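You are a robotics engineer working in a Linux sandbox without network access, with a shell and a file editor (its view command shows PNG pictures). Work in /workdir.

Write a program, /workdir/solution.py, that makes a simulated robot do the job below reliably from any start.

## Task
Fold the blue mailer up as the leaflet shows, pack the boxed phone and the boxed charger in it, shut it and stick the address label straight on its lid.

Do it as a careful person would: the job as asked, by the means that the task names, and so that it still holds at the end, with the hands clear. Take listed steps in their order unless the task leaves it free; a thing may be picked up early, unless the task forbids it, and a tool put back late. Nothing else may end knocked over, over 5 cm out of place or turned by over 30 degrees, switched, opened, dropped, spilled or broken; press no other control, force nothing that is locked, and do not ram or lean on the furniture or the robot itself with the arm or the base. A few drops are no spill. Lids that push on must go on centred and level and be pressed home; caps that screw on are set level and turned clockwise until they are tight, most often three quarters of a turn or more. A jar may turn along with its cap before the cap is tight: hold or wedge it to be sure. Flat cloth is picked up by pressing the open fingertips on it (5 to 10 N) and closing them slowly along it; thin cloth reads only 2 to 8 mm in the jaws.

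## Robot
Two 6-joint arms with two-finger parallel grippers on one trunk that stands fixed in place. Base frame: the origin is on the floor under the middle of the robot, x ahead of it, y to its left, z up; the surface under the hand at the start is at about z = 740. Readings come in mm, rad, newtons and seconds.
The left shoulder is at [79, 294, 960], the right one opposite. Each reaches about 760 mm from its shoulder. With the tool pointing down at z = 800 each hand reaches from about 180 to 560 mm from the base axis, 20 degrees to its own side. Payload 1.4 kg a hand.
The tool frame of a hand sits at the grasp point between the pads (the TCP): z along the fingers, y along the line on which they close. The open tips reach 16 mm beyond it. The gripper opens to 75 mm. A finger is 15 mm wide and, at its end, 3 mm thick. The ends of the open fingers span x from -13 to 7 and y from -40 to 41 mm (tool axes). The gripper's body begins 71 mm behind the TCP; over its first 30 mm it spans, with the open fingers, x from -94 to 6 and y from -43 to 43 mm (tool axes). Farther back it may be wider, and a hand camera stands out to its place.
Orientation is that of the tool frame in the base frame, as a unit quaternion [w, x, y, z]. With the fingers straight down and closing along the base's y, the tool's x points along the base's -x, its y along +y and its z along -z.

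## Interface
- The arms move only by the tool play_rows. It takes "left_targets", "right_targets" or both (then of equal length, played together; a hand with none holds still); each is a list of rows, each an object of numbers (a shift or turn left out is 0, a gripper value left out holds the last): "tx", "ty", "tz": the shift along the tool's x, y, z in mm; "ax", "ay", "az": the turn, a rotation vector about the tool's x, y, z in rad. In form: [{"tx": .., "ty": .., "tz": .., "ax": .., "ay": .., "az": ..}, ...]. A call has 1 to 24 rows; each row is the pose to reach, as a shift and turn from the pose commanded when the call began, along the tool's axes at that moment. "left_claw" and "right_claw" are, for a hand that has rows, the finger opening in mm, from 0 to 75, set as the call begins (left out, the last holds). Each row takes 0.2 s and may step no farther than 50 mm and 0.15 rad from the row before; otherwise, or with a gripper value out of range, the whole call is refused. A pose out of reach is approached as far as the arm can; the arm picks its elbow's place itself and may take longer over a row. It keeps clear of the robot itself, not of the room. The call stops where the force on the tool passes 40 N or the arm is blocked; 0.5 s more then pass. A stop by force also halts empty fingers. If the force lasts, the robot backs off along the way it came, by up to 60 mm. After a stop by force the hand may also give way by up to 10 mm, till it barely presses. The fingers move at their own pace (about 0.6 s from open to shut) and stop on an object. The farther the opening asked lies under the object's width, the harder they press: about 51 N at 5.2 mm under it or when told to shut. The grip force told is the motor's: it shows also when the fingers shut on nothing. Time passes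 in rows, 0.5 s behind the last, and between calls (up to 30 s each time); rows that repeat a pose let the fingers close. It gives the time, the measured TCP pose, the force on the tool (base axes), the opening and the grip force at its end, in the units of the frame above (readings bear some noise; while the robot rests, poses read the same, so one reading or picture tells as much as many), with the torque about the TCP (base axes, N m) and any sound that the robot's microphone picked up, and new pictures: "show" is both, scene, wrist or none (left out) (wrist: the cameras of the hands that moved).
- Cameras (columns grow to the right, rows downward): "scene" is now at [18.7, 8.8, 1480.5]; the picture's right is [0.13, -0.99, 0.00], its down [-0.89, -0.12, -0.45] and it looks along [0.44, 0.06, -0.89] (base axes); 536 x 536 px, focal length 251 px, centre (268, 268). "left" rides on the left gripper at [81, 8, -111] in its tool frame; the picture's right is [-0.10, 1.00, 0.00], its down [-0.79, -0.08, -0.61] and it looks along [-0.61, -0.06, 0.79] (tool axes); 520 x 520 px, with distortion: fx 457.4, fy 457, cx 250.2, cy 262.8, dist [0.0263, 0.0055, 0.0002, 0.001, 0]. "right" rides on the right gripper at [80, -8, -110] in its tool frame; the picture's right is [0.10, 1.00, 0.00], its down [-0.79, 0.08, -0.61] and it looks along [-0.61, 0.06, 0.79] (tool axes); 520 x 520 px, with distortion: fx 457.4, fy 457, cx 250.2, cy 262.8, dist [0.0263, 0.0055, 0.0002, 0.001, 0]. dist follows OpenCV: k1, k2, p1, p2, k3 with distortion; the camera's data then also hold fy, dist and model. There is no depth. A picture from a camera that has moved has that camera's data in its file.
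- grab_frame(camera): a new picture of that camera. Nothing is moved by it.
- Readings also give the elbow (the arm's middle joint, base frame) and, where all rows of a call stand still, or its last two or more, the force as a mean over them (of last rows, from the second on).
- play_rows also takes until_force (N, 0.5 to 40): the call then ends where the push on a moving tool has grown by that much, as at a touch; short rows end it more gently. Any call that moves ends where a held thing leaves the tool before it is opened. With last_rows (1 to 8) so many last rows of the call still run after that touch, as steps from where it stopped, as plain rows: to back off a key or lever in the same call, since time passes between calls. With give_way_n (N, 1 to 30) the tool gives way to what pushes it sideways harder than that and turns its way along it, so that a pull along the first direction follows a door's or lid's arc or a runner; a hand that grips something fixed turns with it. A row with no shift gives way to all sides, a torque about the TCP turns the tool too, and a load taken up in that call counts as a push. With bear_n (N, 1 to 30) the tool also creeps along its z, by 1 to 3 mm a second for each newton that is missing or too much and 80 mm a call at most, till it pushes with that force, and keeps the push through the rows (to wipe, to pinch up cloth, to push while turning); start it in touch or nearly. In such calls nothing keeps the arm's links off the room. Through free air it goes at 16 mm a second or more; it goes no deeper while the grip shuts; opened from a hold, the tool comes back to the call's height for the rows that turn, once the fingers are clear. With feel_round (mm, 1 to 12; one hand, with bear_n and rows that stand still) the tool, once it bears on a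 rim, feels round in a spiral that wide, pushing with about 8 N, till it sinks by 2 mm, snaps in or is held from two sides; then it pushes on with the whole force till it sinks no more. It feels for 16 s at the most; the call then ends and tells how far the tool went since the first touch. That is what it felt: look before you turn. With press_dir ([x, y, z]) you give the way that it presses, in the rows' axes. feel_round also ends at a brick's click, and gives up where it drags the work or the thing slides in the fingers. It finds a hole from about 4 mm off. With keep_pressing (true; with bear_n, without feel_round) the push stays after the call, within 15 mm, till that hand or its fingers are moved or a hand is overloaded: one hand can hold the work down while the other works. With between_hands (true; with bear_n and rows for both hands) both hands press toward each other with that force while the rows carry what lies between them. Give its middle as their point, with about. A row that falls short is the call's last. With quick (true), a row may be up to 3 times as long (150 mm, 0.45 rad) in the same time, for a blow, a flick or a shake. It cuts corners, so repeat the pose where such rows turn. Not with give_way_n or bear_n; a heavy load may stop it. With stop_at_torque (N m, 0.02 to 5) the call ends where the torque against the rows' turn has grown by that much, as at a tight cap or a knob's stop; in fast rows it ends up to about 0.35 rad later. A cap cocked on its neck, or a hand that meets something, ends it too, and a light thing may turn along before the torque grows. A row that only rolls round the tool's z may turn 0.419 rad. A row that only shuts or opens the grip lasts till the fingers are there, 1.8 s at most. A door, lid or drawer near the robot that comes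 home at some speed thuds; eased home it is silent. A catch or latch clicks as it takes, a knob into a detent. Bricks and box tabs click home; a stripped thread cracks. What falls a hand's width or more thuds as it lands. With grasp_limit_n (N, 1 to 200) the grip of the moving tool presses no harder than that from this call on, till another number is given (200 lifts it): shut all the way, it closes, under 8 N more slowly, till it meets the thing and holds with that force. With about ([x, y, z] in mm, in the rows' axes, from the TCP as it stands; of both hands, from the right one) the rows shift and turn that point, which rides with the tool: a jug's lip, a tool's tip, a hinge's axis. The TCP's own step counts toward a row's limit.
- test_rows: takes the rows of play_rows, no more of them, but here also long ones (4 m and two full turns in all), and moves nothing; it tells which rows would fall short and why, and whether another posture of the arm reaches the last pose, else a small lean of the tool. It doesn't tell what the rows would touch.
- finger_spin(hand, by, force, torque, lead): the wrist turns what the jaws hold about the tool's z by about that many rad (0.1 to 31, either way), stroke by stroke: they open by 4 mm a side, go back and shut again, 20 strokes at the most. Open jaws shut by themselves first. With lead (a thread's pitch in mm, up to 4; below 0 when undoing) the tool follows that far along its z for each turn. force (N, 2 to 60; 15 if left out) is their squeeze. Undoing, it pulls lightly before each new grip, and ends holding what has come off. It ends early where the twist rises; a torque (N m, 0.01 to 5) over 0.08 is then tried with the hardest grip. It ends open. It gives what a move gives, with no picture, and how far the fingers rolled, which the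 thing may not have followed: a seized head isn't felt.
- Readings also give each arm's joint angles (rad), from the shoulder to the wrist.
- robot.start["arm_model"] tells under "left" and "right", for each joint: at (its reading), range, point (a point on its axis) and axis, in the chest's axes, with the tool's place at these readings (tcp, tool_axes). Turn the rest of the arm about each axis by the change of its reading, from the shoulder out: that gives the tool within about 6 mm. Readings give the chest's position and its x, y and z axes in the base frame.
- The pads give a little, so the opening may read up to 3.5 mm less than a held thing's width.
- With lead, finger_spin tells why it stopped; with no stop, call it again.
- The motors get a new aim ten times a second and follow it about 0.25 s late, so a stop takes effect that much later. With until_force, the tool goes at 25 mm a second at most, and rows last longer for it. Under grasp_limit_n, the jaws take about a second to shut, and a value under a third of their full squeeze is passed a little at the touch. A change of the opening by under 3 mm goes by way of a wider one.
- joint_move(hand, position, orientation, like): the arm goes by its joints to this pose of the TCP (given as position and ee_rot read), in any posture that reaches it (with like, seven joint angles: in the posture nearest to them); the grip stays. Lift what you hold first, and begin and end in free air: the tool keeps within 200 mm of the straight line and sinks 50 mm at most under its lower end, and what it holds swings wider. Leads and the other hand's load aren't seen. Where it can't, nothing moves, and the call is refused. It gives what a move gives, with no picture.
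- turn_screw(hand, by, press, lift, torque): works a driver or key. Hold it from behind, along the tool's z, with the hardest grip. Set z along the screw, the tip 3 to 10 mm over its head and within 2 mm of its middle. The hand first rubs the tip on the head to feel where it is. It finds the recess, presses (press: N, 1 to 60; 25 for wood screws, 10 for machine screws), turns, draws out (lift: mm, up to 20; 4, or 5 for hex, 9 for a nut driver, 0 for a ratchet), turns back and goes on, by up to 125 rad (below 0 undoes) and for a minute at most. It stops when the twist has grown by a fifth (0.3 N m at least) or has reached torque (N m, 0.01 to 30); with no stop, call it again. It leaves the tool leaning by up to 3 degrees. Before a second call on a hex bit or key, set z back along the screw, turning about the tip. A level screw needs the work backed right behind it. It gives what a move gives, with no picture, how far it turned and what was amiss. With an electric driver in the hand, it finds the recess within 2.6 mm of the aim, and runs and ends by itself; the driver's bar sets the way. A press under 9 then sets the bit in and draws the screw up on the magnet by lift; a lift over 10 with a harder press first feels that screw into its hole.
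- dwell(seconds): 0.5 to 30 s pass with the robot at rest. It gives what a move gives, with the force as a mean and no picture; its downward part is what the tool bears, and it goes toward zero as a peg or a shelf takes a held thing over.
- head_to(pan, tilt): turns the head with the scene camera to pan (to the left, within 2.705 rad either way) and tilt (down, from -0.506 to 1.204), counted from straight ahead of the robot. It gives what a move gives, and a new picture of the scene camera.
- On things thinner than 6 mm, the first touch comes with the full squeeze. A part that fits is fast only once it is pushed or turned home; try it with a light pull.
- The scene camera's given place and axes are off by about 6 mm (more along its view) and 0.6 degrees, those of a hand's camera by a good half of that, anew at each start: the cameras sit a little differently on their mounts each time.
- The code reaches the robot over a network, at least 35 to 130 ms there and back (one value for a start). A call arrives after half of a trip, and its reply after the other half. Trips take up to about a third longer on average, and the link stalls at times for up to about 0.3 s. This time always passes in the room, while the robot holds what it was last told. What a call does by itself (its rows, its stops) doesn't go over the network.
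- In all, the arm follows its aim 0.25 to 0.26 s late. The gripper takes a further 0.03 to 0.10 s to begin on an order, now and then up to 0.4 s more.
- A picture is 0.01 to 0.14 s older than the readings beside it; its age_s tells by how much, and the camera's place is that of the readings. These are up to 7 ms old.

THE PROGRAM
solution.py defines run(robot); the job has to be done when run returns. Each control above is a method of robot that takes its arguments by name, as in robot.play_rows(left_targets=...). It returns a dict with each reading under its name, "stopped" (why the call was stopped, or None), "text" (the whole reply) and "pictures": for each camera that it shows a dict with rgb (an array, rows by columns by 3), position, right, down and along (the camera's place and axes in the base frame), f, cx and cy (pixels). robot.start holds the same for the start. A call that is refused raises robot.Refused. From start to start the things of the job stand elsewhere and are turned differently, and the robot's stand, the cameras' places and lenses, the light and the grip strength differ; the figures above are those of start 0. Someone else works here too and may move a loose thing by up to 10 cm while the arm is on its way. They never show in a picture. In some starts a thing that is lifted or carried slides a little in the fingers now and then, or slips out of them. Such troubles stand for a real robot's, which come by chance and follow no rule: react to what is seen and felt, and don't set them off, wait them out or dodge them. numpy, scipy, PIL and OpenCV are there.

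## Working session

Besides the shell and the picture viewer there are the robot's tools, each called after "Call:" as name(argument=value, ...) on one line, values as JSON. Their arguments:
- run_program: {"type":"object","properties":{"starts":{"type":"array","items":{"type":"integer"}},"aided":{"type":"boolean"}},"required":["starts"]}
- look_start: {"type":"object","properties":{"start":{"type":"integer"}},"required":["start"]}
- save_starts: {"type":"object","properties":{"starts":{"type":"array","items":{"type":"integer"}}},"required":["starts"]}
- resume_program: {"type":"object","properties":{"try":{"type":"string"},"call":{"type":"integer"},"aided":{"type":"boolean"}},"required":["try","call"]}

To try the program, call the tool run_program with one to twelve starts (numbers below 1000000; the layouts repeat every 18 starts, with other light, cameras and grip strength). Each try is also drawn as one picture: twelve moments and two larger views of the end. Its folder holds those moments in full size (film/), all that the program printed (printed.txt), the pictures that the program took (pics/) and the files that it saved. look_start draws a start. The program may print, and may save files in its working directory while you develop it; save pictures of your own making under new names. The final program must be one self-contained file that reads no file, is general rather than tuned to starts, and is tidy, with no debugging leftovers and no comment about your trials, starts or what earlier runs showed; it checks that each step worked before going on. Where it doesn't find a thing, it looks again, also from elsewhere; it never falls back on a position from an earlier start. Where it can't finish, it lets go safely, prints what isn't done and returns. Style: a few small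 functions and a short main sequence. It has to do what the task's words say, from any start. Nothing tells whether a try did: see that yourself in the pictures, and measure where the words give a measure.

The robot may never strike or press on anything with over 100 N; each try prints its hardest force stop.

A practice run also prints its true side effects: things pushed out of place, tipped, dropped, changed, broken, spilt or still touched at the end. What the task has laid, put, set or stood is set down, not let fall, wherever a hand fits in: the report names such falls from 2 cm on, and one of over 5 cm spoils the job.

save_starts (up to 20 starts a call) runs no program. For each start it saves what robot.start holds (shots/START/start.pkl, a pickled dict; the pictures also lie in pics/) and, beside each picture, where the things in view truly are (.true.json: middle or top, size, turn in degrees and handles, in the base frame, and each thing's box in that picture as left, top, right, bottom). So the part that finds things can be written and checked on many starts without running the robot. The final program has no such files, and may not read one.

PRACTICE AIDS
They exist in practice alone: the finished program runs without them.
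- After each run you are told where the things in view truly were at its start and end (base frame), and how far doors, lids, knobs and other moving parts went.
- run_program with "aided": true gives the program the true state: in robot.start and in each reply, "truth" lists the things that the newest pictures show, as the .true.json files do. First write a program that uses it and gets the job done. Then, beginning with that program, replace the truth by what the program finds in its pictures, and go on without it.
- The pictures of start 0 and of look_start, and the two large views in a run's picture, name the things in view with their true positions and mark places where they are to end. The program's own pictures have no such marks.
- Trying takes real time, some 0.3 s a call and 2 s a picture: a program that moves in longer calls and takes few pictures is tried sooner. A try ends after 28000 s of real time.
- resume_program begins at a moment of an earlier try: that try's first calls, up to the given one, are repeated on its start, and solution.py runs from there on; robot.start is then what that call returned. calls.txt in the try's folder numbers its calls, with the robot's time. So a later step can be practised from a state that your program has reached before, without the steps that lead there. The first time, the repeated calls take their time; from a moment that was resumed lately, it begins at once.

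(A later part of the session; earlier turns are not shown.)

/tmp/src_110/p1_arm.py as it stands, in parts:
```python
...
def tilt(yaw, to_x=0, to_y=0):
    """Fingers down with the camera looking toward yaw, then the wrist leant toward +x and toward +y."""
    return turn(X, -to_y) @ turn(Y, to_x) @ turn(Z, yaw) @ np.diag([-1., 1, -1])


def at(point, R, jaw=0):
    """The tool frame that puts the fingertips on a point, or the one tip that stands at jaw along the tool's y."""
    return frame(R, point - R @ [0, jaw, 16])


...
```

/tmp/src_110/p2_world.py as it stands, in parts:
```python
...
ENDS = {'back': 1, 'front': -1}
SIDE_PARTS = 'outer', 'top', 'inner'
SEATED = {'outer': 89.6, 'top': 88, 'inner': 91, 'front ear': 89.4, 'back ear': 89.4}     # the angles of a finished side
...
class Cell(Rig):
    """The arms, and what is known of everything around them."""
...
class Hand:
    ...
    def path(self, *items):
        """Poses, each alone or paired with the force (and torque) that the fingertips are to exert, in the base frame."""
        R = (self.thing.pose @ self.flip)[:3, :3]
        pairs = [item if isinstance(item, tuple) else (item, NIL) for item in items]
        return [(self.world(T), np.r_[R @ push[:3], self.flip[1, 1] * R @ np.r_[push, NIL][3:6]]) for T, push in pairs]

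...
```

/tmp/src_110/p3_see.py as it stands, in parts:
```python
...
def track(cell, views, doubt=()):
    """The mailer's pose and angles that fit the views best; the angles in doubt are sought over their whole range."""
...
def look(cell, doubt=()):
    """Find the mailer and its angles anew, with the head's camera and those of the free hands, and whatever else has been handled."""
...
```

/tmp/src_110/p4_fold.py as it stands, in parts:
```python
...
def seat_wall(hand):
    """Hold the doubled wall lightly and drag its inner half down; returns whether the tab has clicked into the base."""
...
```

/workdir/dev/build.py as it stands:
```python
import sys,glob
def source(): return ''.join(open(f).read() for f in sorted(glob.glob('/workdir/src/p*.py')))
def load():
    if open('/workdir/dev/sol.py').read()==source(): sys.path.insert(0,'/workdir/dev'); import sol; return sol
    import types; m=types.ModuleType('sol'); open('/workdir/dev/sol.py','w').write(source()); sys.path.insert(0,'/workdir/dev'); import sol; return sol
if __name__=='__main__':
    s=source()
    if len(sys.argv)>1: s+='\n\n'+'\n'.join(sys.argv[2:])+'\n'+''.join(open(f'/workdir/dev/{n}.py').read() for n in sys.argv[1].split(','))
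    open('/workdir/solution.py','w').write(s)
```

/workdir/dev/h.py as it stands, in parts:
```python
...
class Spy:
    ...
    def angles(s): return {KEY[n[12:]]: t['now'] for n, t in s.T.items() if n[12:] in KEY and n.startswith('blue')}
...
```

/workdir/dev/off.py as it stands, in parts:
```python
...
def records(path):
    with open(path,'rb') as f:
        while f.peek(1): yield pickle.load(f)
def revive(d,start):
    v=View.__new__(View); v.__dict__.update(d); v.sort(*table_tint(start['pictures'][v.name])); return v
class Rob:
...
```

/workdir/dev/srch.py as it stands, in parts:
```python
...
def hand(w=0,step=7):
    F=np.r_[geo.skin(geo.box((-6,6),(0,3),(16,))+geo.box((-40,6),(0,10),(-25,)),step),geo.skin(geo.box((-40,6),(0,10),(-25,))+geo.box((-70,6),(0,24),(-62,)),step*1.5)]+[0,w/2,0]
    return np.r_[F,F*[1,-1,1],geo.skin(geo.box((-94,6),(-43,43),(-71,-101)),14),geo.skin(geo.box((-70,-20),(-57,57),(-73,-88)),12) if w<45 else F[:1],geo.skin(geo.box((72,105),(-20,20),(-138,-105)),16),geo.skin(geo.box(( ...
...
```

```bash
cd /workdir; cat dev/ttrack.py | head -50; cat dev/h.py | head -90; ls runs | tail -60 | tr '\n' ' '
```

```text
"""ttrack.py RUN.. : replay the tracker on dumped looks (prior = truth disturbed), error statistics"""
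from off import *
from multiprocessing import Pool
def one(run):
    start=[s['start'] for s in records(f'/workdir/runs/{run}/states.pkl') if s['start']]
    start=start[0] if start else next(records(f'/workdir/runs/{run}/cal.pkl'))['start']; out=[]; rng=np.random.default_rng(0)
    for d in records(f'/workdir/runs/{run}/looks.pkl'):
        if d['TM'] is None or d['n']<int(os.environ.get('FROM',0)) or (not d['doubt'] and not os.environ.get('ALL')): continue
        c=Cell(Rob(start)); c.mailer.pose=d['pose']; TA={**c.angles,**d['TA']}
        doubt=list(d['doubt']); c.seated={s for s in(1,-1) if TA['top',s]>70 and TA['outer',s]>88}
        c.angles={k:(d['angles'][k] if k in doubt else v+rng.normal()*2 if abs(v)>2 else 0) for k,v in TA.items()}
        if doubt and len(c.seated)==2 and 'back' not in doubt: doubt.append('back'); c.angles['back']=85 if doubt[0]=='tuck' else 89
        for s in c.seated: c.angles.update({(n,s):a for n,a in SEATED.items()})
        t=time.process_time(); P,A=track(c,[revive(v,start) for v in d['views']],doubt)
        out.append((run,d['n'],*(P-d['TM'])[:2,3],heading(P)-heading(d['TM']),{k:(A[k],TA[k]) for k in A if (k in doubt or abs(A[k]-TA[k])>5) and not(k[0] in SEATED and k[1] in c.seated)},time.process_time()-t))
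    return out
if __name__=='__main__':
    runs=[os.path.basename(p) for a in sys.argv[1:] for p in sorted(glob.glob(f'/workdir/runs/{a}*'))]
    R=sum(Pool(2).map(one,runs,1),[]); E={}
    for r in R:
        for k,(a,t) in r[5].items(): E.setdefault(k[0] if isinstance(k,tuple) else k,[]).append(a-t)
        bad={k:f'{a:.0f}/{t:.0f}' for k,(a,t) in r[5].items() if abs(a-t)>float(os.environ.get('L',9)) and t>-5}
        if bad or np.hypot(*r[2:4])>5: print(r[0][4:],r[1],np.array(r[2:5]),str(bad).replace("'",""))
    print('pose rms',np.sqrt((np.array([r[2:5] for r in R])**2).mean(0)),'time',np.mean([r[6] for r in R]))
    for k,e in E.items(): print(k,len(e),f'median {np.median(e):.1f} p80 {np.percentile(np.abs(e),80):.1f} max {np.abs(e).max():.0f}')
# ---- dev harness (options set above: UNTIL, RESUME, TRUTH, ...)
import sys, os, pickle, time, traceback, copy
np.set_printoptions(precision=1, suppress=True, linewidth=250)
OPT = lambda k, d=None: globals().get(k, d)
LOG = open('log.txt', 'w', buffering=1)
def log(*a): print(*a, file=LOG)
AB = {'front wall':'F','back wall':'B','lid':'Lid','tuck flap':'Tk','left front ear':'lfe','right front ear':'rfe','left back ear':'lbe','right back ear':'rbe','left outer wall':'lo','left wall top':'lt','left inner wall':'li','right outer wall':'ro','right wall top':'rt','right inner wall':'ri','left lid wing':'lw','right lid wing':'rw'}
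KEY = {'front wall':'front','back wall':'back','lid':'lid','tuck flap':'tuck',**{f'{h} {a}':(b,s) for h,s in SIDE.items() for a,b in (('front ear','front ear'),('back ear','back ear'),('outer wall','outer'),('wall top','top'),('inner wall','inner'),('lid wing','wing'))}}
SHORT = {KEY[k]: v for k, v in AB.items()}
def show(A): return ' '.join(f'{SHORT[k]}={v:.0f}' for k, v in A.items() if abs(v) > 1.5)
class Spy:
    def __init__(s, robot):
        s.r, s.n, s.start, s.Refused, s.T, s.fresh, s.cell, s.clock = robot, 0, robot.start, robot.Refused, {}, {}, None, 0
        s.note(robot.start)
    def note(s, r):
        s.fresh = {t['name']: t for t in r.get('truth', [])}
        for n, t in s.fresh.items():
            if not n.startswith('blue') and n in s.T:
                a, b = (np.array(x.get('centre', x.get('top', NIL))) for x in (t, s.T[n]))
                if np.abs(a - b).max() > 8 and not (s.cell and max(a.width for a in s.cell.arms.values() if a.grip > 15 or a is s.cell.arms['left']) and any(a.grip > 15 and a.width > 30 for a in s.cell.arms.values())): log('   MOVED', s.n, n, b, '->', a, t.get('yaw'))
        s.T.update(s.fresh); s.clock = r.get('clock', s.clock)
    def __getattr__(s, name):
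        def f(**kw):
            try: r = getattr(s.r, name)(**kw)
            except s.Refused as e: s.n += 1; log('   REFUSED', s.n, name, e); raise
            s.n += 1; s.note(r); s.last = r
            extra = [l for l in r['text'].split('\n') if not l.startswith(('left_', 'right_', 'chest', 'head', 'clock', 'taken', 'stops so')) and 'joints allow' not in l]
            if extra: log('   !', s.n, extra)
            if name == 'joint_move' and s.n > 60: log('   SWING', s.n, kw['hand'], np.array(r['left_contact_force']), np.array(r['right_contact_force']), s.cell.held)
            return r
        return f
    def angles(s): return {KEY[n[12:]]: t['now'] for n, t in s.T.items() if n[12:] in KEY and n.startswith('blue')}
    def pose(s):
        m = s.T.get('blue mailer')
        if not m: return None
        P, Q = [(0, 0)], [m['centre'][:2]]
        for n, p in (('front wall', (-51.6, 0)), ('back wall', (51.6, 0)), ('left outer wall', (0, 93.2)), ('right outer wall', (0, -93.2))):
            if 'blue mailer ' + n in s.fresh: P.append(p); Q.append(s.fresh['blue mailer ' + n]['pivot'][:2])
        P, Q = np.array(P, float), np.array(Q, float); a = m['yaw'] + 90; H = (P - P.mean(0)).T @ (Q - Q.mean(0))
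        if len(P) > 3: a = np.degrees(np.arctan2(H[0, 1] - H[1, 0], H[0, 0] + H[1, 1]))
        return on_table(*(Q.mean(0) - turn(Z, a)[:2, :2] @ P.mean(0)), a)
    def state(s):
        M = s.pose()
        return '' if M is None else f"M[{M[0,3]:.0f} {M[1,3]:.0f} {heading(M):.1f}]" + (f" t{s.T['blue mailer']['tilt']:.0f}" if s.T['blue mailer']['tilt'] > .5 else '') + ' ' + show(s.angles())
def caller():
    names = [f.name + ':' + str(f.lineno) for f in traceback.extract_stack() if f.name not in ('move', 'play', 'go', 'logged', '_move', 'caller', '<lambda>', 'traced') and f.filename == __file__]
    return '/'.join(n.split(':')[0] for n in names[-2:-1]) + '/' + names[-1]
_move = Rig.move
def logged(cell, paths, **kw):
    try: _move(cell, paths, **kw)
    finally:
      for hand in paths:
        a = cell.arms[hand]; dump('servo.pkl', (cell.robot.n, hand, caller(), a.goal_q, a.q, ik(hand, a.aim), a.way, a.wrench, kw, cell.robot.last[hand + '_contact_force']))
        M = inv(cell.mailer.pose); p, g = apply(M @ a.pose, 16 * Z), apply(M @ a.goal, 16 * Z)
        log(f'{cell.robot.n:3d} {caller():28s} {hand[0]} {p} e{p-g} w{a.width:.0f} g{a.grip:.0f} r{np.linalg.norm(cell.robot.last[hand+"_contact_force"]):.0f} |', cell.robot.state())
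        if OPT('FILM') and any(k in caller() for k in FILM): cell.robot.grab_frame(camera='scene'); cell.robot.grab_frame(camera=hand)
Rig.move = logged
def dump(name, data):
    with open(name, 'ab') as f: pickle.dump(data, f)
def bare(view):
    v = copy.copy(view); v.__dict__ = {k: x for k, x in view.__dict__.items() if k in ('name', 'picture', 'given', 'mount', 'q', 'way', 'camera', 'tint')}
    return v.__dict__
def pose_err(P, M): return f'[{P[0,3]-M[0,3]:.1f} {P[1,3]-M[1,3]:.1f} {heading(P)-heading(M):.1f}]'
_track = track
def track(cell, views, doubt=()):
    t = time.process_time(); rob = cell.robot; pose, A = _track(cell, views, doubt); TA, TM = rob.angles(), rob.pose()
    dump('looks.pkl', dict(n=rob.n, views=[bare(v) for v in views], pose=cell.mailer.pose, angles=dict(cell.angles), doubt=list(doubt), TA=TA, TM=TM, T=rob.T, held=cell.held, arms={h: a.shape for h, a in cell.arms.items()}))
    if TM is None: log(f'{rob.n:3d}   TRACK', pose[:2, 3], f'{heading(pose):.1f}', show(A)); return pose, A
    log(f'{rob.n:3d}   TRACK {[v.name[0] for v in views]} err', pose_err(pose, TM), ' '.join(f'{SHORT[k]}:{A[k]:.0f}/{v:.0f}' for k, v in TA.items() if abs(A[k] - v) > 3 or k in doubt), f'({time.process_time()-t:.1f}s)')
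    if OPT('TRUTH'):
        A = {**A, **TA}
        if gap(pose, TM) @ [1, 100] > 9 or TRUTH > 1: pose = TM
    return pose, A
_calibrate = calibrate
def calibrate(cell, views):
    t = time.process_time(); dump('cal.pkl', dict(views=[bare(v) for v in views], pose=cell.mailer.pose, TM=cell.robot.pose(), start=cell.robot.start))
    r = _calibrate(cell, views); TM = cell.robot.pose()
    log('    CAL', r, TM is not None and pose_err(cell.mailer.pose, TM), f'({time.process_time()-t:.1f}s)'); return r
def keep(cell, k, what):
    rob = cell.robot; cell.robot = None
    dump('states.pkl', dict(k=k, what=what, n=rob.n, cell=pickle.dumps(cell.__dict__ | dict(arms={h: a.__dict__ for h, a in cell.arms.items()}, mailer=cell.mailer.__dict__, label=cell.label.__dict__, goods=[g.__dict__ for g in cell.goods])), T=rob.T, start=rob.start if k == 0 or OPT('RESUME') else None))
    cell.robot = rob
def records(path):
    with open(path, 'rb') as f:
        while f.peek(1): yield pickle.load(f)
def restore(rob):
    global RESUME
    if isinstance(RESUME, dict): RESUME = RESUME[int(os.getcwd().split('start')[-1].split('_')[0])]
    all_ = list(records(f'/workdir/runs/{RESUME[0]}/states.pkl')); st = [s for s in all_ if s['n'] == RESUME[1]][-1]
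    rob.start, rob.n, rob.T = all_[0]['start'], st['n'], st['T']; cell = Cell(rob); d = pickle.loads(st['cell'])
100_start119 100_start120 100_start122 100_start123 100_start125 100_start137 100_start141 101_start145 101_start148 101_start149 101_start150 101_start151 101_start152 101_start153 101_start154 101_start157 101_start159 101_start160 101_start167 102_start163 102_start164 102_start166 102_start168 102_start169 102_start170 102_start171 102_start172 102_start174 102_start176 102_start177 102_start185 103_start198 103_start199 103_start200 103_start201 103_start202 103_start203 103_start204 103_start205 103_start206 103_start207 103_start208 103_start209 105_start201 106_start201 107_start201 108_start201 109_start201 110_start210 110_start211 110_start212 110_start213 110_start214 110_start215 110_start216 110_start217 110_start218 110_start219 110_start220 110_start221 
```

```bash
cd /workdir; sed -n '/^def guesses/,/^def track/p' src/p3_see.py; ls runs/*/looks.pkl | wc -l; nproc; grep -h -B1 -A1 "click" runs/10[012]_*/log.txt | grep -v click | grep -v '^--' | awk 'NR%2==0{print $2}' | sort | uniq -c; grep -h "click" runs/10[012]_*/log.txt | sed 's/^ *! [0-9]* //' | cut -c1-100 | sort | uniq -c | sort -rn | head
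cat > dev/tside.py <<'E'
"""what the tracker makes of a side that is not flagged as seated"""
from off import *
from multiprocessing import Pool
def one(run):
    try:
        start=[s['start'] for s in records(f'/workdir/runs/{run}/states.pkl') if s['start']]
        start=start[0] if start else next(records(f'/workdir/runs/{run}/cal.pkl'))['start']
        L=list(records(f'/workdir/runs/{run}/looks.pkl'))
    except Exception as e: return []
    out=[]
    for d in L:
        ss=[k[1] for k in d['doubt'] if isinstance(k,tuple) and k[0]=='outer']
        if d['TM'] is None or not ss: continue
        s=ss[0]; c=Cell(Rob(start)); c.mailer.pose=d['pose']; TA={**c.angles,**d['TA']}
        c.seated={-s} if TA['top',-s]>70 and TA['outer',-s]>88 else set()
        c.angles=dict(d['angles']); c.angles['top',s]=c.angles['inner',s]=0
        P,A=track(c,[revive(v,start) for v in d['views']],list(d['doubt']))
        out.append((run,d['n'],s,[TA[n,s] for n in SIDE_PARTS],[A[n,s] for n in SIDE_PARTS]))
    return out[:4]
if __name__=='__main__':
    runs=[os.path.basename(p) for a in sys.argv[1:] for p in sorted(glob.glob(f'/workdir/runs/{a}*'))]
    R=sum(Pool(2).map(one,runs,1),[])
    for r in sorted(R,key=lambda r:(r[3][1]+r[3][2]>175,sum(r[4]))): print(r[0],r[1],r[2],np.round(r[3]),np.round(r[4]),round(sum(r[4])))
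E
cd dev; time timeout 500 python3 tside.py 099 101 102 2>&1 | tail -100
```

```text
def guesses(cell, name):
    """The angles to try for a panel in doubt; the three of a side wall go together, and the lid with its flap."""
    if name[0] == 'outer':
        return [{name: outer, ('top', name[1]): top, ('inner', name[1]): inner} for outer in range(0, 91, 6)
                for top, inner in ((0, 0), (0, 20), (0, 40), (20, 45), (40, 55), (45, 75))]
    if name == 'lid':
        return ([{name: lid, 'tuck': tuck} for lid in range(0, 93, 7) for tuck in (30, 50, 70, 88, 105)]
                + [{'back': back, name: 182 - back, 'tuck': back - 3} for back in (82, 85, 88, 91)])
    return [{name: angle} for angle in (range(82, 93, 3) if cell.seated and name in ENDS else range(-15, 125, 5))]


def track(cell, views, doubt=()):
87
2
     20 fold_side/seat_wall:1403
      2 fold_side/seat_wall:1404
      1 fold_side/seat_wall:1418
     19 fold_side/seat_wall:1420
     22 fold_side/seat_wall:1422
     62 ['heard: click']
      1 ['heard: click', 'stopped in row 6 (left hand): the force on the tool passed its limit at 40 N (the 
      1 ['heard: click', 'stopped in row 2 (right hand): the held thing left the tool; the commanded pose is
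099_start106 460 1 [ 0. -1.  1.] [1. 0. 0.] 1
099_start93 552 1 [75. 38. 72.] [49. 44. 59.] 153
099_start101 735 1 [56. 36. 73.] [52. 43. 58.] 153
099_start101 516 1 [59. 35. 72.] [51. 43. 59.] 153
099_start101 662 1 [56. 36. 73.] [50. 44. 60.] 154
099_start101 590 1 [59. 36. 72.] [51. 43. 60.] 154
099_start105 676 1 [52. 36. 73.] [51. 44. 60.] 156
099_start95 634 1 [52. 36. 76.] [56. 43. 58.] 157
099_start92 691 1 [52. 36. 76.] [52. 45. 61.] 159
099_start95 478 1 [52. 35. 76.] [52. 45. 62.] 159
099_start105 602 1 [52. 36. 73.] [47. 41. 71.] 159
099_start92 767 1 [52. 37. 76.] [52. 46. 62.] 160
099_start105 821 1 [52. 36. 73.] [47. 42. 72.] 161
099_start95 560 1 [52. 36. 76.] [52. 46. 63.] 161
099_start95 708 1 [52. 34. 76.] [52. 39. 70.] 161
099_start105 749 1 [52. 37. 73.] [47. 42. 72.] 161
099_start93 479 1 [61. 38. 72.] [46. 43. 72.] 161
099_start92 529 1 [52. 35. 76.] [48. 42. 72.] 162
099_start93 624 1 [52. 40. 72.] [47. 43. 73.] 163
099_start93 697 1 [54. 40. 72.] [47. 43. 73.] 163
099_start92 610 1 [52. 35. 76.] [48. 43. 72.] 163
101_start150 524 -1 [90. 90. 90.] [82. 45. 75.] 202
101_start151 502 -1 [90. 90. 89.] [82. 45. 75.] 202
102_start177 583 -1 [90. 84. 95.] [81. 46. 76.] 202
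102_start170 577 -1 [90. 82. 98.] [82. 45. 75.] 202
102_start168 552 -1 [90. 85. 94.] [81. 46. 75.] 202
102_start174 500 -1 [90. 87. 93.] [81. 46. 76.] 202
102_start163 528 -1 [90. 85. 94.] [81. 46. 76.] 202
099_start103 503 -1 [90. 90. 90.] [82. 45. 76.] 203
099_start97 423 -1 [90. 90. 90.] [82. 46. 76.] 203
101_start167 515 -1 [90. 90. 90.] [82. 46. 76.] 203
101_start145 523 -1 [90. 87. 92.] [81. 46. 76.] 203
101_start159 571 -1 [90. 88. 91.] [82. 46. 76.] 203
101_start149 508 -1 [90. 86. 93.] [81. 46. 76.] 204
101_start154 496 -1 [90. 84. 95.] [83. 45. 76.] 204
102_start172 541 -1 [90. 86. 93.] [86. 45. 76.] 206
101_start150 441 1 [90. 86. 94.] [88. 44. 74.] 206
101_start157 507 -1 [90. 90. 90.] [86. 45. 75.] 207
101_start148 652 1 [90. 87. 92.] [89. 44. 74.] 207
101_start148 727 -1 [90. 85. 94.] [89. 44. 74.] 207
101_start151 403 1 [90. 89. 90.] [88. 44. 75.] 207
099_start106 607 -1 [90. 87. 93.] [87. 45. 76.] 208
099_start103 445 1 [90. 89. 91.] [88. 45. 75.] 208
102_start185 479 1 [90. 88. 91.] [88. 45. 75.] 208
101_start154 426 1 [90. 88. 92.] [88. 44. 75.] 208
102_start171 515 -1 [90. 87. 93.] [88. 44. 75.] 208
102_start164 466 1 [90. 88. 91.] [88. 45. 75.] 208
099_start97 367 1 [90. 80. 99.] [89. 45. 75.] 208
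101_start160 584 -1 [90. 85. 94.] [89. 44. 75.] 208
099_start90 378 1 [90. 88. 92.] [89. 44. 75.] 208
101_start157 428 1 [90. 90. 90.] [88. 45. 75.] 208
099_start90 433 -1 [90. 89. 90.] [89. 44. 75.] 208
102_start172 437 1 [90. 89. 90.] [88. 45. 75.] 208
102_start176 454 1 [90. 86. 94.] [88. 45. 75.] 208
101_start159 474 1 [90. 88. 91.] [88. 45. 75.] 208
101_start167 444 1 [90. 90. 90.] [88. 45. 75.] 208
102_start163 430 1 [90. 87. 93.] [88. 45. 75.] 208
102_start176 557 -1 [90. 87. 93.] [89. 45. 75.] 209
102_start171 419 1 [90. 87. 93.] [89. 45. 75.] 209
101_start149 436 1 [90. 88. 91.] [88. 45. 75.] 209
101_start160 481 1 [90. 88. 91.] [89. 45. 75.] 209
102_start168 487 1 [90. 85. 95.] [89. 45. 75.] 209
102_start169 401 1 [90. 90. 89.] [89. 45. 75.] 209
099_start100 607 -1 [90. 80. 99.] [89. 45. 75.] 209
102_start174 428 1 [90. 89. 90.] [89. 45. 75.] 209
102_start177 517 1 [90. 88. 92.] [89. 45. 75.] 209
102_start185 637 -1 [90. 87. 93.] [90. 45. 75.] 209
101_start145 452 1 [90. 84. 96.] [88. 46. 76.] 210
099_start91 508 1 [90. 86. 93.] [89. 46. 76.] 210
102_start164 538 -1 [90. 86. 93.] [90. 45. 75.] 210
102_start169 473 -1 [90. 90. 89.] [90. 45. 75.] 210
102_start170 507 1 [90. 80. 99.] [90. 45. 75.] 210
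099_start100 550 1 [90. 80. 99.] [89. 45. 75.] 210
099_start106 524 1 [90. 85. 94.] [89. 45. 75.] 210
099_start91 570 -1 [90. 83. 96.] [89. 46. 75.] 210
real	1m8.767s
user	1m58.851s
sys	0m2.771s
```

```bash
cd /workdir; cat > /tmp/e.py <<'E'
import sys
sys.path.insert(0,'/workdir/dev'); from sub import sub
sub(3,"""        return [{name: outer, ('top', name[1]): top, ('inner', name[1]): inner} for outer in range(0, 91, 6)
                for top, inner in ((0, 0), (0, 20), (0, 40), (20, 45), (40, 55), (45, 75))]
""","""        loose = [(outer, *rest) for outer in range(0, 91, 6) for rest in ((0, 0), (0, 20), (0, 40), (20, 45), (40, 55), (45, 75))]
        return [dict(zip(product(SIDE_PARTS, name[1:]), angles)) for angles in (*loose, map(SEATED.get, SIDE_PARTS))]
""")
sub(4,"""    cell, T = hand.cell, at([-29, 90, 26], tilt(0, -11))
    cell.heard = ''
""","""    cell, T = hand.cell, at([-29, 90, 26], tilt(0, -11))
""")
sub(4,"""for name in SIDE_PARTS)
    if outer > 30 and top + inner > 60:
""","""for name in SIDE_PARTS)
    cell.heard = ''
    if outer > 30 and top + inner > 60:
""")
sub(4,"""    if seat_wall(hand):
""","""    if seat_wall(hand) or stays_down(cell, side):
""")
sub(4,"""    return 'click' in cell.heard

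""","""    return 'click' in cell.heard


def stays_down(cell, side):
    \"\"\"Whether a side is seen to stay doubled with the hand off it; without its tab in the base it springs back.\"\"\"
    cell.angles['outer', side] = SEATED['outer']
    look(cell, [('outer', side), *ENDS])
    return cell.angles['top', side] > 75

""")
E
python3 /tmp/e.py; grep -n "SIDE_PARTS =" src/*.py; python3 dev/build.py; head -12 dev/off.py; cd dev; time timeout 550 python3 tside.py 096 098 099 100 101 102 > /tmp/ts.txt 2>&1; python3 - <<'E'
import re
n={}
for l in open('/tmp/ts.txt'):
    v=[[float(x) for x in g.split()] for g in re.findall(r'\[([^\]]*)\]',l)]
    if len(v)<2: print(l); continue
    k=(v[0][1]+v[0][2]>175, v[1][1]>75); n[k]=n.get(k,0)+1
    if k[0]!=k[1]: print(l,end='')
print(n)
E
```

```text
src/p2_world.py:32:SIDE_PARTS = 'outer', 'top', 'inner'
"""offline helpers: revive dumped views / states"""
import build,pickle,glob,sys,time,os; S=build.load(); from sol import *
np.set_printoptions(precision=1,suppress=True,linewidth=200)
def records(path):
    with open(path,'rb') as f:
        while f.peek(1): yield pickle.load(f)
def revive(d,start):
    v=View.__new__(View); v.__dict__.update(d); v.sort(*table_tint(start['pictures'][v.name])); return v
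class Rob:
    def __init__(s,start): s.start=start
def calibrated(run):
    d=next(records(f'/workdir/runs/{run}/cal.pkl')); c=Cell(Rob(d['start'])); views=[revive(v,d['start']) for v in d['views']]
100_start123 637 -1 [90. 90. 89.] [82. 45. 75.] 202
101_start150 524 -1 [90. 90. 90.] [82. 45. 75.] 202
101_start151 502 -1 [90. 90. 89.] [82. 45. 75.] 202
102_start177 583 -1 [90. 84. 95.] [81. 46. 76.] 202
100_start117 610 -1 [90. 89. 90.] [82. 45. 75.] 202
102_start170 577 -1 [90. 82. 98.] [82. 45. 75.] 202
102_start168 552 -1 [90. 85. 94.] [81. 46. 75.] 202
100_start137 549 -1 [90. 86. 94.] [82. 45. 76.] 202
102_start163 528 -1 [90. 85. 94.] [81. 46. 76.] 202
098_start72 513 -1 [90. 89. 91.] [82. 45. 75.] 203
099_start103 503 -1 [90. 90. 90.] [82. 45. 76.] 203
100_start125 492 -1 [90. 90. 89.] [82. 46. 76.] 203
099_start97 423 -1 [90. 90. 90.] [82. 46. 76.] 203
101_start167 515 -1 [90. 90. 90.] [82. 46. 76.] 203
101_start145 523 -1 [90. 87. 92.] [81. 46. 76.] 203
098_start78 501 -1 [90. 88. 91.] [82. 46. 76.] 203
101_start159 571 -1 [90. 88. 91.] [82. 46. 76.] 203
100_start113 561 -1 [90. 89. 90.] [82. 46. 76.] 204
101_start149 508 -1 [90. 86. 93.] [81. 46. 76.] 204
101_start154 496 -1 [90. 84. 95.] [83. 45. 76.] 204
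100_start119 513 -1 [90. 87. 93.] [85. 45. 75.] 205
102_start172 541 -1 [90. 86. 93.] [86. 45. 76.] 206
098_start81 566 -1 [90. 89. 90.] [87. 44. 75.] 206
101_start150 441 1 [90. 86. 94.] [88. 44. 74.] 206
098_start80 560 -1 [90. 87. 92.] [88. 44. 75.] 207
101_start157 507 -1 [90. 90. 90.] [86. 45. 75.] 207
098_start73 411 1 [90. 90. 90.] [88. 44. 75.] 207
101_start148 652 1 [90. 87. 92.] [89. 44. 74.] 207
100_start110 532 -1 [90. 86. 93.] [87. 45. 75.] 207
101_start148 727 -1 [90. 85. 94.] [89. 44. 74.] 207
101_start151 403 1 [90. 89. 90.] [88. 44. 75.] 207
098_start72 456 1 [90. 88. 92.] [89. 44. 75.] 207
098_start76 507 -1 [90. 87. 93.] [89. 44. 75.] 208
099_start103 445 1 [90. 89. 91.] [88. 45. 75.] 208
100_start123 543 1 [90. 88. 91.] [89. 44. 75.] 208
102_start185 479 1 [90. 88. 91.] [88. 45. 75.] 208
100_start111 536 -1 [90. 90. 89.] [88. 45. 75.] 208
100_start125 429 1 [90. 91. 88.] [88. 45. 75.] 208
101_start154 426 1 [90. 88. 92.] [88. 44. 75.] 208
102_start171 515 -1 [90. 87. 93.] [88. 44. 75.] 208
100_start119 442 1 [90. 85. 94.] [88. 45. 75.] 208
098_start81 477 1 [90. 89. 90.] [89. 44. 75.] 208
102_start164 466 1 [90. 88. 91.] [88. 45. 75.] 208
099_start97 367 1 [90. 80. 99.] [89. 45. 75.] 208
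100_start111 438 1 [90. 91. 89.] [89. 45. 75.] 208
101_start160 584 -1 [90. 85. 94.] [89. 44. 75.] 208
099_start90 378 1 [90. 88. 92.] [89. 44. 75.] 208
100_start110 461 1 [90. 86. 94.] [89. 45. 75.] 208
101_start157 428 1 [90. 90. 90.] [88. 45. 75.] 208
098_start80 486 1 [90. 87. 93.] [89. 45. 75.] 208
099_start90 433 -1 [90. 89. 90.] [89. 44. 75.] 208
102_start172 437 1 [90. 89. 90.] [88. 45. 75.] 208
098_start86 510 1 [90. 89. 91.] [89. 45. 75.] 208
100_start137 482 1 [90. 85. 94.] [88. 45. 75.] 208
102_start176 454 1 [90. 86. 94.] [88. 45. 75.] 208
098_start78 433 1 [90. 87. 92.] [88. 45. 75.] 208
100_start113 495 1 [90. 88. 91.] [88. 45. 75.] 208
101_start159 474 1 [90. 88. 91.] [88. 45. 75.] 208
101_start167 444 1 [90. 90. 90.] [88. 45. 75.] 208
102_start163 430 1 [90. 87. 93.] [88. 45. 75.] 208
098_start73 479 -1 [90. 86. 94.] [90. 44. 74.] 209
102_start176 557 -1 [90. 87. 93.] [89. 45. 75.] 209
102_start171 419 1 [90. 87. 93.] [89. 45. 75.] 209
101_start149 436 1 [90. 88. 91.] [88. 45. 75.] 209
100_start117 492 1 [90. 88. 92.] [89. 45. 75.] 209
101_start160 481 1 [90. 88. 91.] [89. 45. 75.] 209
100_start120 412 1 [90. 88. 91.] [89. 45. 75.] 209
102_start168 487 1 [90. 85. 95.] [89. 45. 75.] 209
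102_start169 401 1 [90. 90. 89.] [89. 45. 75.] 209
098_start86 579 -1 [90. 90. 89.] [89. 45. 75.] 209
099_start100 607 -1 [90. 80. 99.] [89. 45. 75.] 209
098_start76 449 1 [90. 83. 97.] [90. 44. 75.] 209
102_start174 428 1 [90. 89. 90.] [89. 45. 75.] 209
100_start120 490 -1 [90. 90. 90.] [89. 45. 75.] 209
100_start122 444 1 [90. 86. 93.] [89. 45. 76.] 209
102_start177 517 1 [90. 88. 92.] [89. 45. 75.] 209
100_start108 436 -1 [90. 87. 92.] [89. 45. 75.] 209
102_start185 637 -1 [90. 87. 93.] [90. 45. 75.] 209
101_start145 452 1 [90. 84. 96.] [88. 46. 76.] 210
099_start91 508 1 [90. 86. 93.] [89. 46. 76.] 210
102_start164 538 -1 [90. 86. 93.] [90. 45. 75.] 210
102_start170 507 1 [90. 80. 99.] [90. 45. 75.] 210
099_start100 550 1 [90. 80. 99.] [89. 45. 75.] 210
099_start106 524 1 [90. 85. 94.] [89. 45. 75.] 210
099_start91 570 -1 [90. 83. 96.] [89. 46. 75.] 210
100_start122 508 -1 [90. 86. 93.] [90. 45. 75.] 210
100_start108 358 1 [90. 86. 93.] [90. 45. 75.] 210
{(False, False): 33, (True, False): 87, (True, True): 3}
real	1m40.266s
user	3m5.599s
sys	0m2.315s
```

```bash
cd /workdir; head -33 /tmp/ts.txt | tail -14; sed -n '/    def edges/,/^class Edges/p' src/p3_see.py
```

```text
098_start83 651 1 [51. 41. 72.] [51. 46. 63.] 160
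098_start89 606 1 [52. 35. 74.] [47. 41. 71.] 160
099_start105 821 1 [52. 36. 73.] [47. 42. 72.] 161
099_start95 560 1 [52. 36. 76.] [52. 46. 63.] 161
099_start95 708 1 [52. 34. 76.] [52. 39. 70.] 161
099_start105 749 1 [52. 37. 73.] [47. 42. 72.] 161
098_start83 516 1 [52. 38. 72.] [47. 42. 72.] 161
099_start93 479 1 [61. 38. 72.] [46. 43. 72.] 161
099_start92 529 1 [52. 35. 76.] [48. 42. 72.] 162
099_start93 624 1 [52. 40. 72.] [47. 43. 73.] 163
099_start93 697 1 [54. 40. 72.] [47. 43. 73.] 163
099_start92 610 1 [52. 35. 76.] [48. 43. 72.] 163
098_start83 583 1 [51. 41. 72.] [47. 43. 73.] 163
098_start75 539 1 [52. 33. 83.] [52. 43. 74.] 169
    def edges(self, T, angles, reach):
        """Seek the card's edges within reach pixels of where they are with the mailer at T, in the camera's frame."""
        frames = panel_frames(angles)
        seen, away, plain = visible_edges(frames, angles, inv(T)[:3, 3])
        spot, outward, onward = (project(self.picture, carried((T @ frames)[EDGE_PANEL[seen]], EDGE_POINT[seen] + step))
                                 for step in (NIL, away, np.cross(EDGE_NORMAL[seen], Z)))
        across = (onward - spot)[:, ::-1] * [1, -1]
        across *= np.sign((across * (outward - spot)).sum(1, keepdims=True)) / (np.linalg.norm(across, axis=1, keepdims=True) + 1e-9)
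        keep = np.flatnonzero(((spot > 4) & (spot < len(self.blue) - 5)).all(1))
        if not len(keep):
            return Edges(self, seen[keep], spot[keep], across[keep], 0)
        offsets = np.arange(-reach - 2, reach + 3)
        line = spot[keep, None] + across[keep, None] * offsets[:, None]
        blue, card, arm = (sample(image, line) for image in (self.blue, self.card, self.arm))
        drop = blue[:, :-2] - blue[:, 2:]
        strength = np.maximum(drop, -drop / 2)[:, 1:-1] / (np.maximum(blue[:, :-4], blue[:, 4:]).clip(0) + 10)
        strength *= (card[:, :-4] > .5) & (arm[:, 2:-2] < .5) & (np.abs(drop[:, 1:-1]) >= np.abs([drop[:, :-2], drop[:, 2:]]).max(0))
        rows, peak = np.arange(len(keep)), (strength * (1 - np.abs(offsets[2:-2]) / (2 * reach + 1))).argmax(1)
        before, top, after = (drop[rows, peak + k] for k in range(3))
        offset = peak - reach + np.clip((after - before) / (2 * (2 * top - before - after) + 1e-9), -.5, .5)
        found = strength[rows, peak] > .15
        support = plain[keep] @ (np.minimum(strength[rows, peak] / .4, 1) - .45 * (arm[:, reach + 2] < .5))
        pixels = spot[keep] + across[keep] * offset[:, None]
        return Edges(self, seen[keep][found], pixels[found], across[keep][found], support)


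class Edges:
```

```bash
cd /workdir; cp /tmp/src_110/p3_see.py src/p3_see.py; cat > /tmp/e.py <<'E'
import sys
sys.path.insert(0,'/workdir/dev'); from sub import sub
sub(4,"""def stays_down(cell, side):
    \"\"\"Whether a side is seen to stay doubled with the hand off it;""","""def stays_up(cell, side):
    \"\"\"Whether a side is seen to stay upright with the hand off it;""")
sub(4,"or stays_down(","or stays_up(")
sub(4,"return cell.angles['top', side] > 75","return cell.angles['outer', side] > 75")
E
python3 /tmp/e.py; diff -r src /tmp/src_110; awk '{gsub(/[][]/," "); if ($5+$6<175) print $7}' /tmp/ts.txt | sort -n | tail -3
cat > dev/x_deaf.py <<'E'
_seat = seat_wall
def seat_wall(hand):
    log('   SEAT', _seat(hand)); return False
E
cat dev/build.py | head -30; python3 dev/build.py h,x_deaf "UNTIL=11" "TRIES=2" "RESUME=('103_start201',541)"; tail -4 solution.py
```

```text
diff -r src/p4_fold.py /tmp/src_110/p4_fold.py
354d353
<     cell.heard = ''
366c365
<     if seat_wall(hand) or stays_up(cell, side):
---
>     if seat_wall(hand):
378a378
>     cell.heard = ''
395,401d394
< 
< 
< def stays_up(cell, side):
<     """Whether a side is seen to stay upright with the hand off it; without its tab in the base it springs back."""
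<     cell.angles['outer', side] = SEATED['outer']
<     look(cell, [('outer', side), *ENDS])
<     return cell.angles['outer', side] > 75
52.
52.
56.
import sys,glob
def source(): return ''.join(open(f).read() for f in sorted(glob.glob('/workdir/src/p*.py')))
def load():
    if open('/workdir/dev/sol.py').read()==source(): sys.path.insert(0,'/workdir/dev'); import sol; return sol
    import types; m=types.ModuleType('sol'); open('/workdir/dev/sol.py','w').write(source()); sys.path.insert(0,'/workdir/dev'); import sol; return sol
if __name__=='__main__':
    s=source()
    if len(sys.argv)>1: s+='\n\n'+'\n'.join(sys.argv[2:])+'\n'+''.join(open(f'/workdir/dev/{n}.py').read() for n in sys.argv[1].split(','))
    open('/workdir/solution.py','w').write(s)
    keep(cell, 99, 'stop'); log('=== stop', what, rob.state(), [t for n, t in rob.T.items() if 'label' in n]); print(what, rob.n, rob.state())
_seat = seat_wall
def seat_wall(hand):
    log('   SEAT', _seat(hand)); return False
```

Call:
resume_program(try="103_start201", call=541, aided=true)

```text
start 201: the program ran to its end; ended at 1174 s after 51 calls; force stops 0; side effects: pc mailer is still touched; picture: runs/111_start201/film.png
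truly, at the start (base frame, mm): blue mailer middle [367.0, 50.0, 741.0], turned -96.0 degrees; boxed phone middle [354.0, -320.0, 749.0], turned 104.0 degrees; blue mailer inside top [371.0, 50.0, 743.0], turned -96.0 degrees; boxed charger middle [474.0, -181.0, 750.0], turned -45.0 degrees; address label middle [468.0, 358.0, 815.0], turned -101.0 degrees; blue mailer right inner wall middle [347.0, -143.0, 741.0], turned to -0.0 degrees (shut 90.0, open 0.0); blue mailer right wall top middle [351.0, -109.0, 741.0], turned to -0.0 degrees (shut 90.0, open 0.0); blue mailer right outer wall middle [354.0, -74.0, 741.0], turned to -0.0 degrees (shut 90.0, open 0.0); blue mailer right front ear middle [274.0, -53.0, 741.0], turned to -0.0 degrees (shut 90.0, open 0.0); blue mailer right back ear middle [437.0, -70.0, 741.0], turned to 0.0 degrees (shut 90.0, open 0.0); blue mailer left front ear middle [298.0, 171.0, 741.0], turned to -0.0 degrees (shut 90.0, open 0.0); blue mailer left outer wall middle [380.0, 174.0, 741.0], turned to -0.0 degrees (shut 90.0, open 0.0); blue mailer front wall middle [285.0, 59.0, 741.0], turned to 0.0 degrees (shut 90.0, open 0.0); blue mailer left wall top middle [384.0, 209.0, 741.0], turned to -0.0 degrees (shut 90.0, open 0.0); blue mailer left inner wall middle [387.0, 243.0, 741.0], turned to -0.0 degrees (shut 90.0, open 0.0); blue mailer right lid wing middle [520.0, -71.0, 741.0], turned to 0.0 degrees (shut 90.0, open 0.0)
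truly, at the end (base frame, mm): blue mailer middle [381.0, 5.0, 741.0], turned -87.0 degrees; boxed phone middle [354.0, -320.0, 749.0], turned 104.0 degrees; blue mailer inside top [385.0, 6.0, 743.0], turned -87.0 degrees; boxed charger middle [501.0, -244.0, 750.0], turned -45.0 degrees; address label middle [468.0, 358.0, 815.0], turned -101.0 degrees; blue mailer left inner wall middle [377.0, 92.0, 774.0], turned to 91.8 degrees (shut 90.0, open 0.0); blue mailer left outer wall middle [376.0, 99.0, 773.0], turned to 89.5 degrees (shut 90.0, open 0.0); blue mailer left front ear middle [344.0, 94.0, 774.0], turned to 89.4 degrees (shut 90.0, open 0.0); blue mailer left back ear middle [409.0, 97.0, 774.0], turned to 89.4 degrees (shut 90.0, open 0.0); blue mailer left wall top middle [377.0, 96.0, 805.0], turned to 87.5 degrees (shut 90.0, open 0.0); blue mailer front wall middle [326.0, 3.0, 773.0], turned to 83.6 degrees (shut 90.0, open 0.0); blue mailer back wall middle [436.0, 8.0, 773.0], turned to 83.3 degrees (shut 90.0, open 0.0); blue mailer lid middle [446.0, 9.0, 854.0], turned to -0.2 degrees (shut 90.0, open 0.0); blue mailer left lid wing middle [439.0, 113.0, 854.0], turned to 3.3 degrees (shut 90.0, open 0.0); blue mailer right inner wall middle [386.0, -81.0, 775.0], turned to 95.7 degrees (shut 90.0, open 0.0); blue mailer right front ear middle [353.0, -86.0, 774.0], turned to 89.4 degrees (shut 90.0, open 0.0)
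truly, parts that move: blue mailer right inner wall turns from 90 (shut) to 0 (open) degrees: -0 at the start, -0 to 109.9 on the way, 95.7 at the end; blue mailer right wall top turns from 90 (shut) to 0 (open) degrees: -0 at the start, -0 to 86 on the way, 83.7 at the end; blue mailer right outer wall turns from 90 (shut) to 0 (open) degrees: -0 at the start, -0 to 91 on the way, 89.5 at the end; blue mailer right front ear turns from 90 (shut) to 0 (open) degrees: -0 at the start, -0 to 97.1 on the way, 89.4 at the end; blue mailer right back ear turns from 90 (shut) to 0 (open) degrees: 0 at the start, 0 to 96.4 on the way, 89.4 at the end; blue mailer left front ear turns from 90 (shut) to 0 (open) degrees: -0 at the start, -0 to 89.4 on the way, 89.4 at the end; blue mailer left outer wall turns from 90 (shut) to 0 (open) degrees: -0 at the start, -0 to 89.5 on the way, 89.5 at the end; blue mailer front wall turns from 90 (shut) to 0 (open) degrees: 0 at the start, 0 to 83.9 on the way, 83.6 at the end
pack the phone 592 M[381 5 3.1] lw=3 rw=6 ri=96 rt=84 lt=88 lbe=89 lo=90 ro=90 li=92 rbe=89 F=84 lfe=89 B=83 rfe=89
```

```bash
cd /workdir; python3 dev/build.py; sed -n '/^class Hand/,$p' src/p2_world.py; sed -n '/^HOLDS/,/^def side_touch/p' src/p4_fold.py; tail -22 runs/111_start201/log.txt | cut -c1-190; sed -n '/^def square_lid/,/^def /p' src/*.py
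```

```text
class Hand:
    """A hand that is moved in the frame of a thing; with side -1 that frame is mirrored, left for right."""

    def __init__(self, cell, name, side=1, thing=None):
        self.cell, self.name, self.arm, self.thing = cell, name, cell.arms[name], thing or cell.mailer
        self.flip = np.diag([1., side, 1, 1])

    def world(self, T):
        return self.cell.eased(self.name, self.thing.pose @ self.flip @ T @ self.flip)

    def local(self, T):
        return self.flip @ inv(self.thing.pose) @ T @ self.flip

    @property
    def pose(self):
        return self.local(self.arm.pose)

    @property
    def goal(self):
        return self.local(self.arm.goal)

    def tip(self, jaw=0):
        return apply(self.pose, [0, jaw, 16])

    def path(self, *items):
        """Poses, each alone or paired with the force (and torque) that the fingertips are to exert, in the base frame."""
        R = (self.thing.pose @ self.flip)[:3, :3]
        pairs = [item if isinstance(item, tuple) else (item, NIL) for item in items]
        return [(self.world(T), np.r_[R @ push[:3], self.flip[1, 1] * R @ np.r_[push, NIL][3:6]]) for T, push in pairs]

    def go(self, *items, **options):
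        self.cell.move({self.name: self.path(*items)}, **options)

    def travel(self, T, jaws=None, **options):
        travel(self.cell, self.name, self.world(T), jaws, **options)

    def press(self, T, push, within=6):
        """Lower the fingertips to T and bear on them; if they land too far off, do it again with that allowed for."""
        push, spot = np.array(push, float), apply(T, 16 * Z)
        for last in (False, False, True):
            self.go(shift(T, z=6), step=10, settle=True)
            self.go(shift(T, z=-1), (shift(T, z=-1), .15 * push), (T, .4 * push), (T, push), step=3.5)
            miss = (self.tip() - spot)[:2]
            if last or np.linalg.norm(miss) < within:
                break
            self.go(T, shift(T, z=12), step=6)
            T = shift(T, *np.clip(-.7 * miss, -7, 7))

    def lift(self, height=25):
        self.go(self.pose, shift(self.pose, z=8), shift(self.pose, z=height), step=15)

    def follow(self, T, push, tries=3, within=2.2, **options):
        """Move to T against springy card, pushing harder for what the tips still miss; returns the push."""
        for _ in range(tries):
            self.go((T, push), step=8, **options)
            miss, options = apply(T, 16 * Z) - self.tip(), {}
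            if np.linalg.norm(miss) < within:
                break
            arms = levers(self.name, self.arm.q)[:, :3] @ (self.thing.pose @ self.flip)[:3, :3]
            push = push + np.linalg.solve(arms.T @ (arms / STIFF[:, None]) / 1.5 + np.eye(3), miss)
            push /= max(1, np.linalg.norm(push) / 12)
        return push
HOLDS = {'far wall': (at([0, -205, 3], tilt(90, 0, -30)), 66, [0, 0, -28, 0, 336, 0], 30),
         'base': (at([-10, -38, 4], tilt(90, -5, -30)), 0, [0, 3, -21], 85),
         'goods': (at([-8, -18, 42], tilt(90, -20, -30)), 0, [0, 0, -20], 50),
         'wall': (at([-10, -89.5, 66], tilt(0, 0, -35)), 0, [0, 0, -24], 30)}


def hold(cell, side, spot):
    """Pin the mailer with the hand of the other side, and return the hand of this side for the work."""
    if cell.held != (HAND[-side], spot):
        release(cell)
        T, jaws, push, height = HOLDS[spot]
        holder = Hand(cell, HAND[-side], side)
        approach(holder, shift(T, z=height), jaws)
        holder.press(T, push, within=6 + jaws / 10)
        cell.held = holder.name, spot
    return Hand(cell, HAND[side], side)


def release(cell):
    if cell.held:
        (hand, spot), cell.held = cell.held, None
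        Hand(cell, hand).lift(HOLDS[spot][3])
        stand_by(cell, hand)


def two_tips(R, gape, first, second):
    """The wrench when the fingertip on the tool's +y side and the other one exert these forces."""
    return np.r_[np.add(first, second), np.cross(R[:, 1] * gape / 2, np.subtract(first, second))]


def side_touch(cell, side, point, target):
569 seat_wall/seat_wall:1433     r [-28.9 -88.9  28.3] e[0.1 1.1 2.3] w16 g1 r4 | M[380 14 2.1] lw=3 rw=6 ri=106 rt=68 lt=88 lbe=89 lo=90 ro=90 li=92 rbe=89 F=84 lfe=89 B=83 rfe=89
570 seat_wall/seat_wall:1434     r [-29.2 -89.3  28.3] e[-0.2  0.7  2.3] w10 g1 r4 | M[380 14 2.1] lw=3 rw=6 ri=109 rt=69 lt=88 lbe=89 lo=90 ro=90 li=92 rbe=90 F=84 lfe=89 B=83 rfe=90
571 seat_wall/seat_wall:1435     r [-30.1 -95.9  27.6] e[-1.1 -5.9  1.6] w11 g3 r6 | M[380 13 2.2] lw=3 rw=6 ri=110 rt=70 lt=88 lbe=89 lo=90 ro=90 li=92 rbe=90 F=84 lfe=89 B=83 rfe=90
   ! 572 ['heard: click']
572 seat_wall/seat_wall:1436     r [ -24.7 -104.5    2.3] e[  4.3 -14.5 -19.7] w11 g2 r12 | M[381 6 3.1] lw=3 rw=6 ri=100 rt=81 lt=88 lbe=89 lo=90 ro=90 li=92 rbe=89 F=84 lfe=89 B=83 rfe=89
573 seat_wall/seat_wall:1437     r [ -23.2 -100.2    3.6] e[1.5 4.3 1.2] w10 g0 r4 | M[381 6 3.1] lw=3 rw=6 ri=100 rt=81 lt=88 lbe=89 lo=90 ro=90 li=92 rbe=89 F=84 lfe=89 B=83 rfe=89
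574 seat_wall/seat_wall:1438     r [ -23.8 -103.1    4.5] e[-0.6 -2.9  0.9] w21 g0 r5 | M[381 6 3.1] lw=3 rw=6 ri=100 rt=80 lt=88 lbe=89 lo=90 ro=90 li=92 rbe=89 F=84 lfe=89 B=83 rfe=89
575 seat_wall/seat_wall:1439     r [ -30.5 -102.1   60.6] e[1.3 1.  1.2] w21 g0 r5 | M[381 6 3.1] lw=3 rw=6 ri=100 rt=80 lt=88 lbe=89 lo=90 ro=90 li=92 rbe=89 F=84 lfe=89 B=83 rfe=89
   SEAT True
576 stand_by/travel:518          r [ -33.1 -130.8  135.1] e[-0.1 -0.9  0.2] w21 g0 r3 | M[381 6 3.0] lw=3 rw=6 ri=100 rt=80 lt=88 lbe=89 lo=90 ro=90 li=92 rbe=89 F=84 lfe=89 B=83 rfe=89
577 stand_by/travel:519          r [  10.9 -194.7  234.1] e[ 0.7 -1.4  0.9] w75 g0 r5 | M[381 6 3.0] lw=3 rw=6 ri=100 rt=80 lt=88 lbe=89 lo=90 ro=90 li=92 rbe=89 F=84 lfe=89 B=83 rfe=89
579   TRACK ['s', 'r'] err [1.8 1.8 -0.1] ri:54/100 rt:39/80 ro:82/90 rbe:81/89 F:83/84 B:85/83 rfe:81/89 (1.6s)
581   TRACK ['s', 'r'] err [1.5 -0.1 -0.2] ri:91/100 rt:88/80 F:84/84 B:84/83 (0.4s)
583 travel/travel:519            r [-16.4 -88.2  84.8] e[-2.4  1.8 -3.2] w0 g34 r4 | M[381 6 3.0] lw=3 rw=6 ri=100 rt=80 lt=88 lbe=89 lo=90 ro=90 li=92 rbe=89 F=84 lfe=89 B=83 rfe=89
585 fold_side/press:578          r [-14.7 -89.4  71.8] e[-0.7  0.6 -2.2] w0 g34 r5 | M[381 5 3.0] lw=3 rw=6 ri=100 rt=80 lt=88 lbe=89 lo=90 ro=90 li=92 rbe=89 F=84 lfe=89 B=83 rfe=89
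586 fold_side/press:579          r [-15.5 -91.   65.1] e[-1.5 -1.  -2.9] w0 g34 r15 | M[381 5 3.0] lw=3 rw=6 ri=96 rt=83 lt=88 lbe=89 lo=90 ro=90 li=92 rbe=89 F=84 lfe=89 B=83 rfe=89
587 fold_side/lift:587           r [-14.5 -90.5  91.5] e[1.  0.5 1.3] w0 g34 r4 | M[381 5 3.0] lw=3 rw=6 ri=96 rt=84 lt=88 lbe=89 lo=90 ro=90 li=92 rbe=89 F=84 lfe=89 B=83 rfe=89
588 stand_by/travel:518          r [-35.8 -86.6 126. ] e[-1.8  1.7  0.2] w0 g34 r3 | M[381 5 3.0] lw=3 rw=6 ri=96 rt=84 lt=88 lbe=89 lo=90 ro=90 li=92 rbe=89 F=84 lfe=89 B=83 rfe=89
590 stand_by/travel:519          r [   7.4 -195.1  230.4] e[ 0.7 -1.7 -2.9] w75 g0 r4 | M[381 5 3.1] lw=3 rw=6 ri=96 rt=84 lt=88 lbe=89 lo=90 ro=90 li=92 rbe=89 F=84 lfe=89 B=83 rfe=89
592   TRACK ['s', 'r'] err [1.5 0.1 -0.3] ri:91/96 rt:88/84 ro:90/90 F:84/84 B:84/83 (0.4s)
=== 11 pack the phone (call 592, clock 1174, real 82, cpu 5) M[381 5 3.1] lw=3 rw=6 ri=96 rt=84 lt=88 lbe=89 lo=90 ro=90 li=92 rbe=89 F=84 lfe=89 B=83 rfe=89
=== stop pack the phone M[381 5 3.1] lw=3 rw=6 ri=96 rt=84 lt=88 lbe=89 lo=90 ro=90 li=92 rbe=89 F=84 lfe=89 B=83 rfe=89 [{'name': 'address label', 'centre': [468.0, 358.0, 815.0], 'size': [
def square_lid(cell):
    """Press on the shut lid and draw it toward the front, until the back wall stands upright."""
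    hold(cell, -1, 'wall')
    hand, T = Hand(cell, 'right'), at([10, 0, LID_TOP], tilt(90, 0, -30))
    hand.travel(shift(T, z=25), 0)
    hand.press(T, [-3, 0, -10])
    hand.go((shift(T, -5), [-7, 0, -13]), step=2, hold=2)
    hand.lift()


# ---------------------------------------------------------------- the goods

def footprint(good):
```

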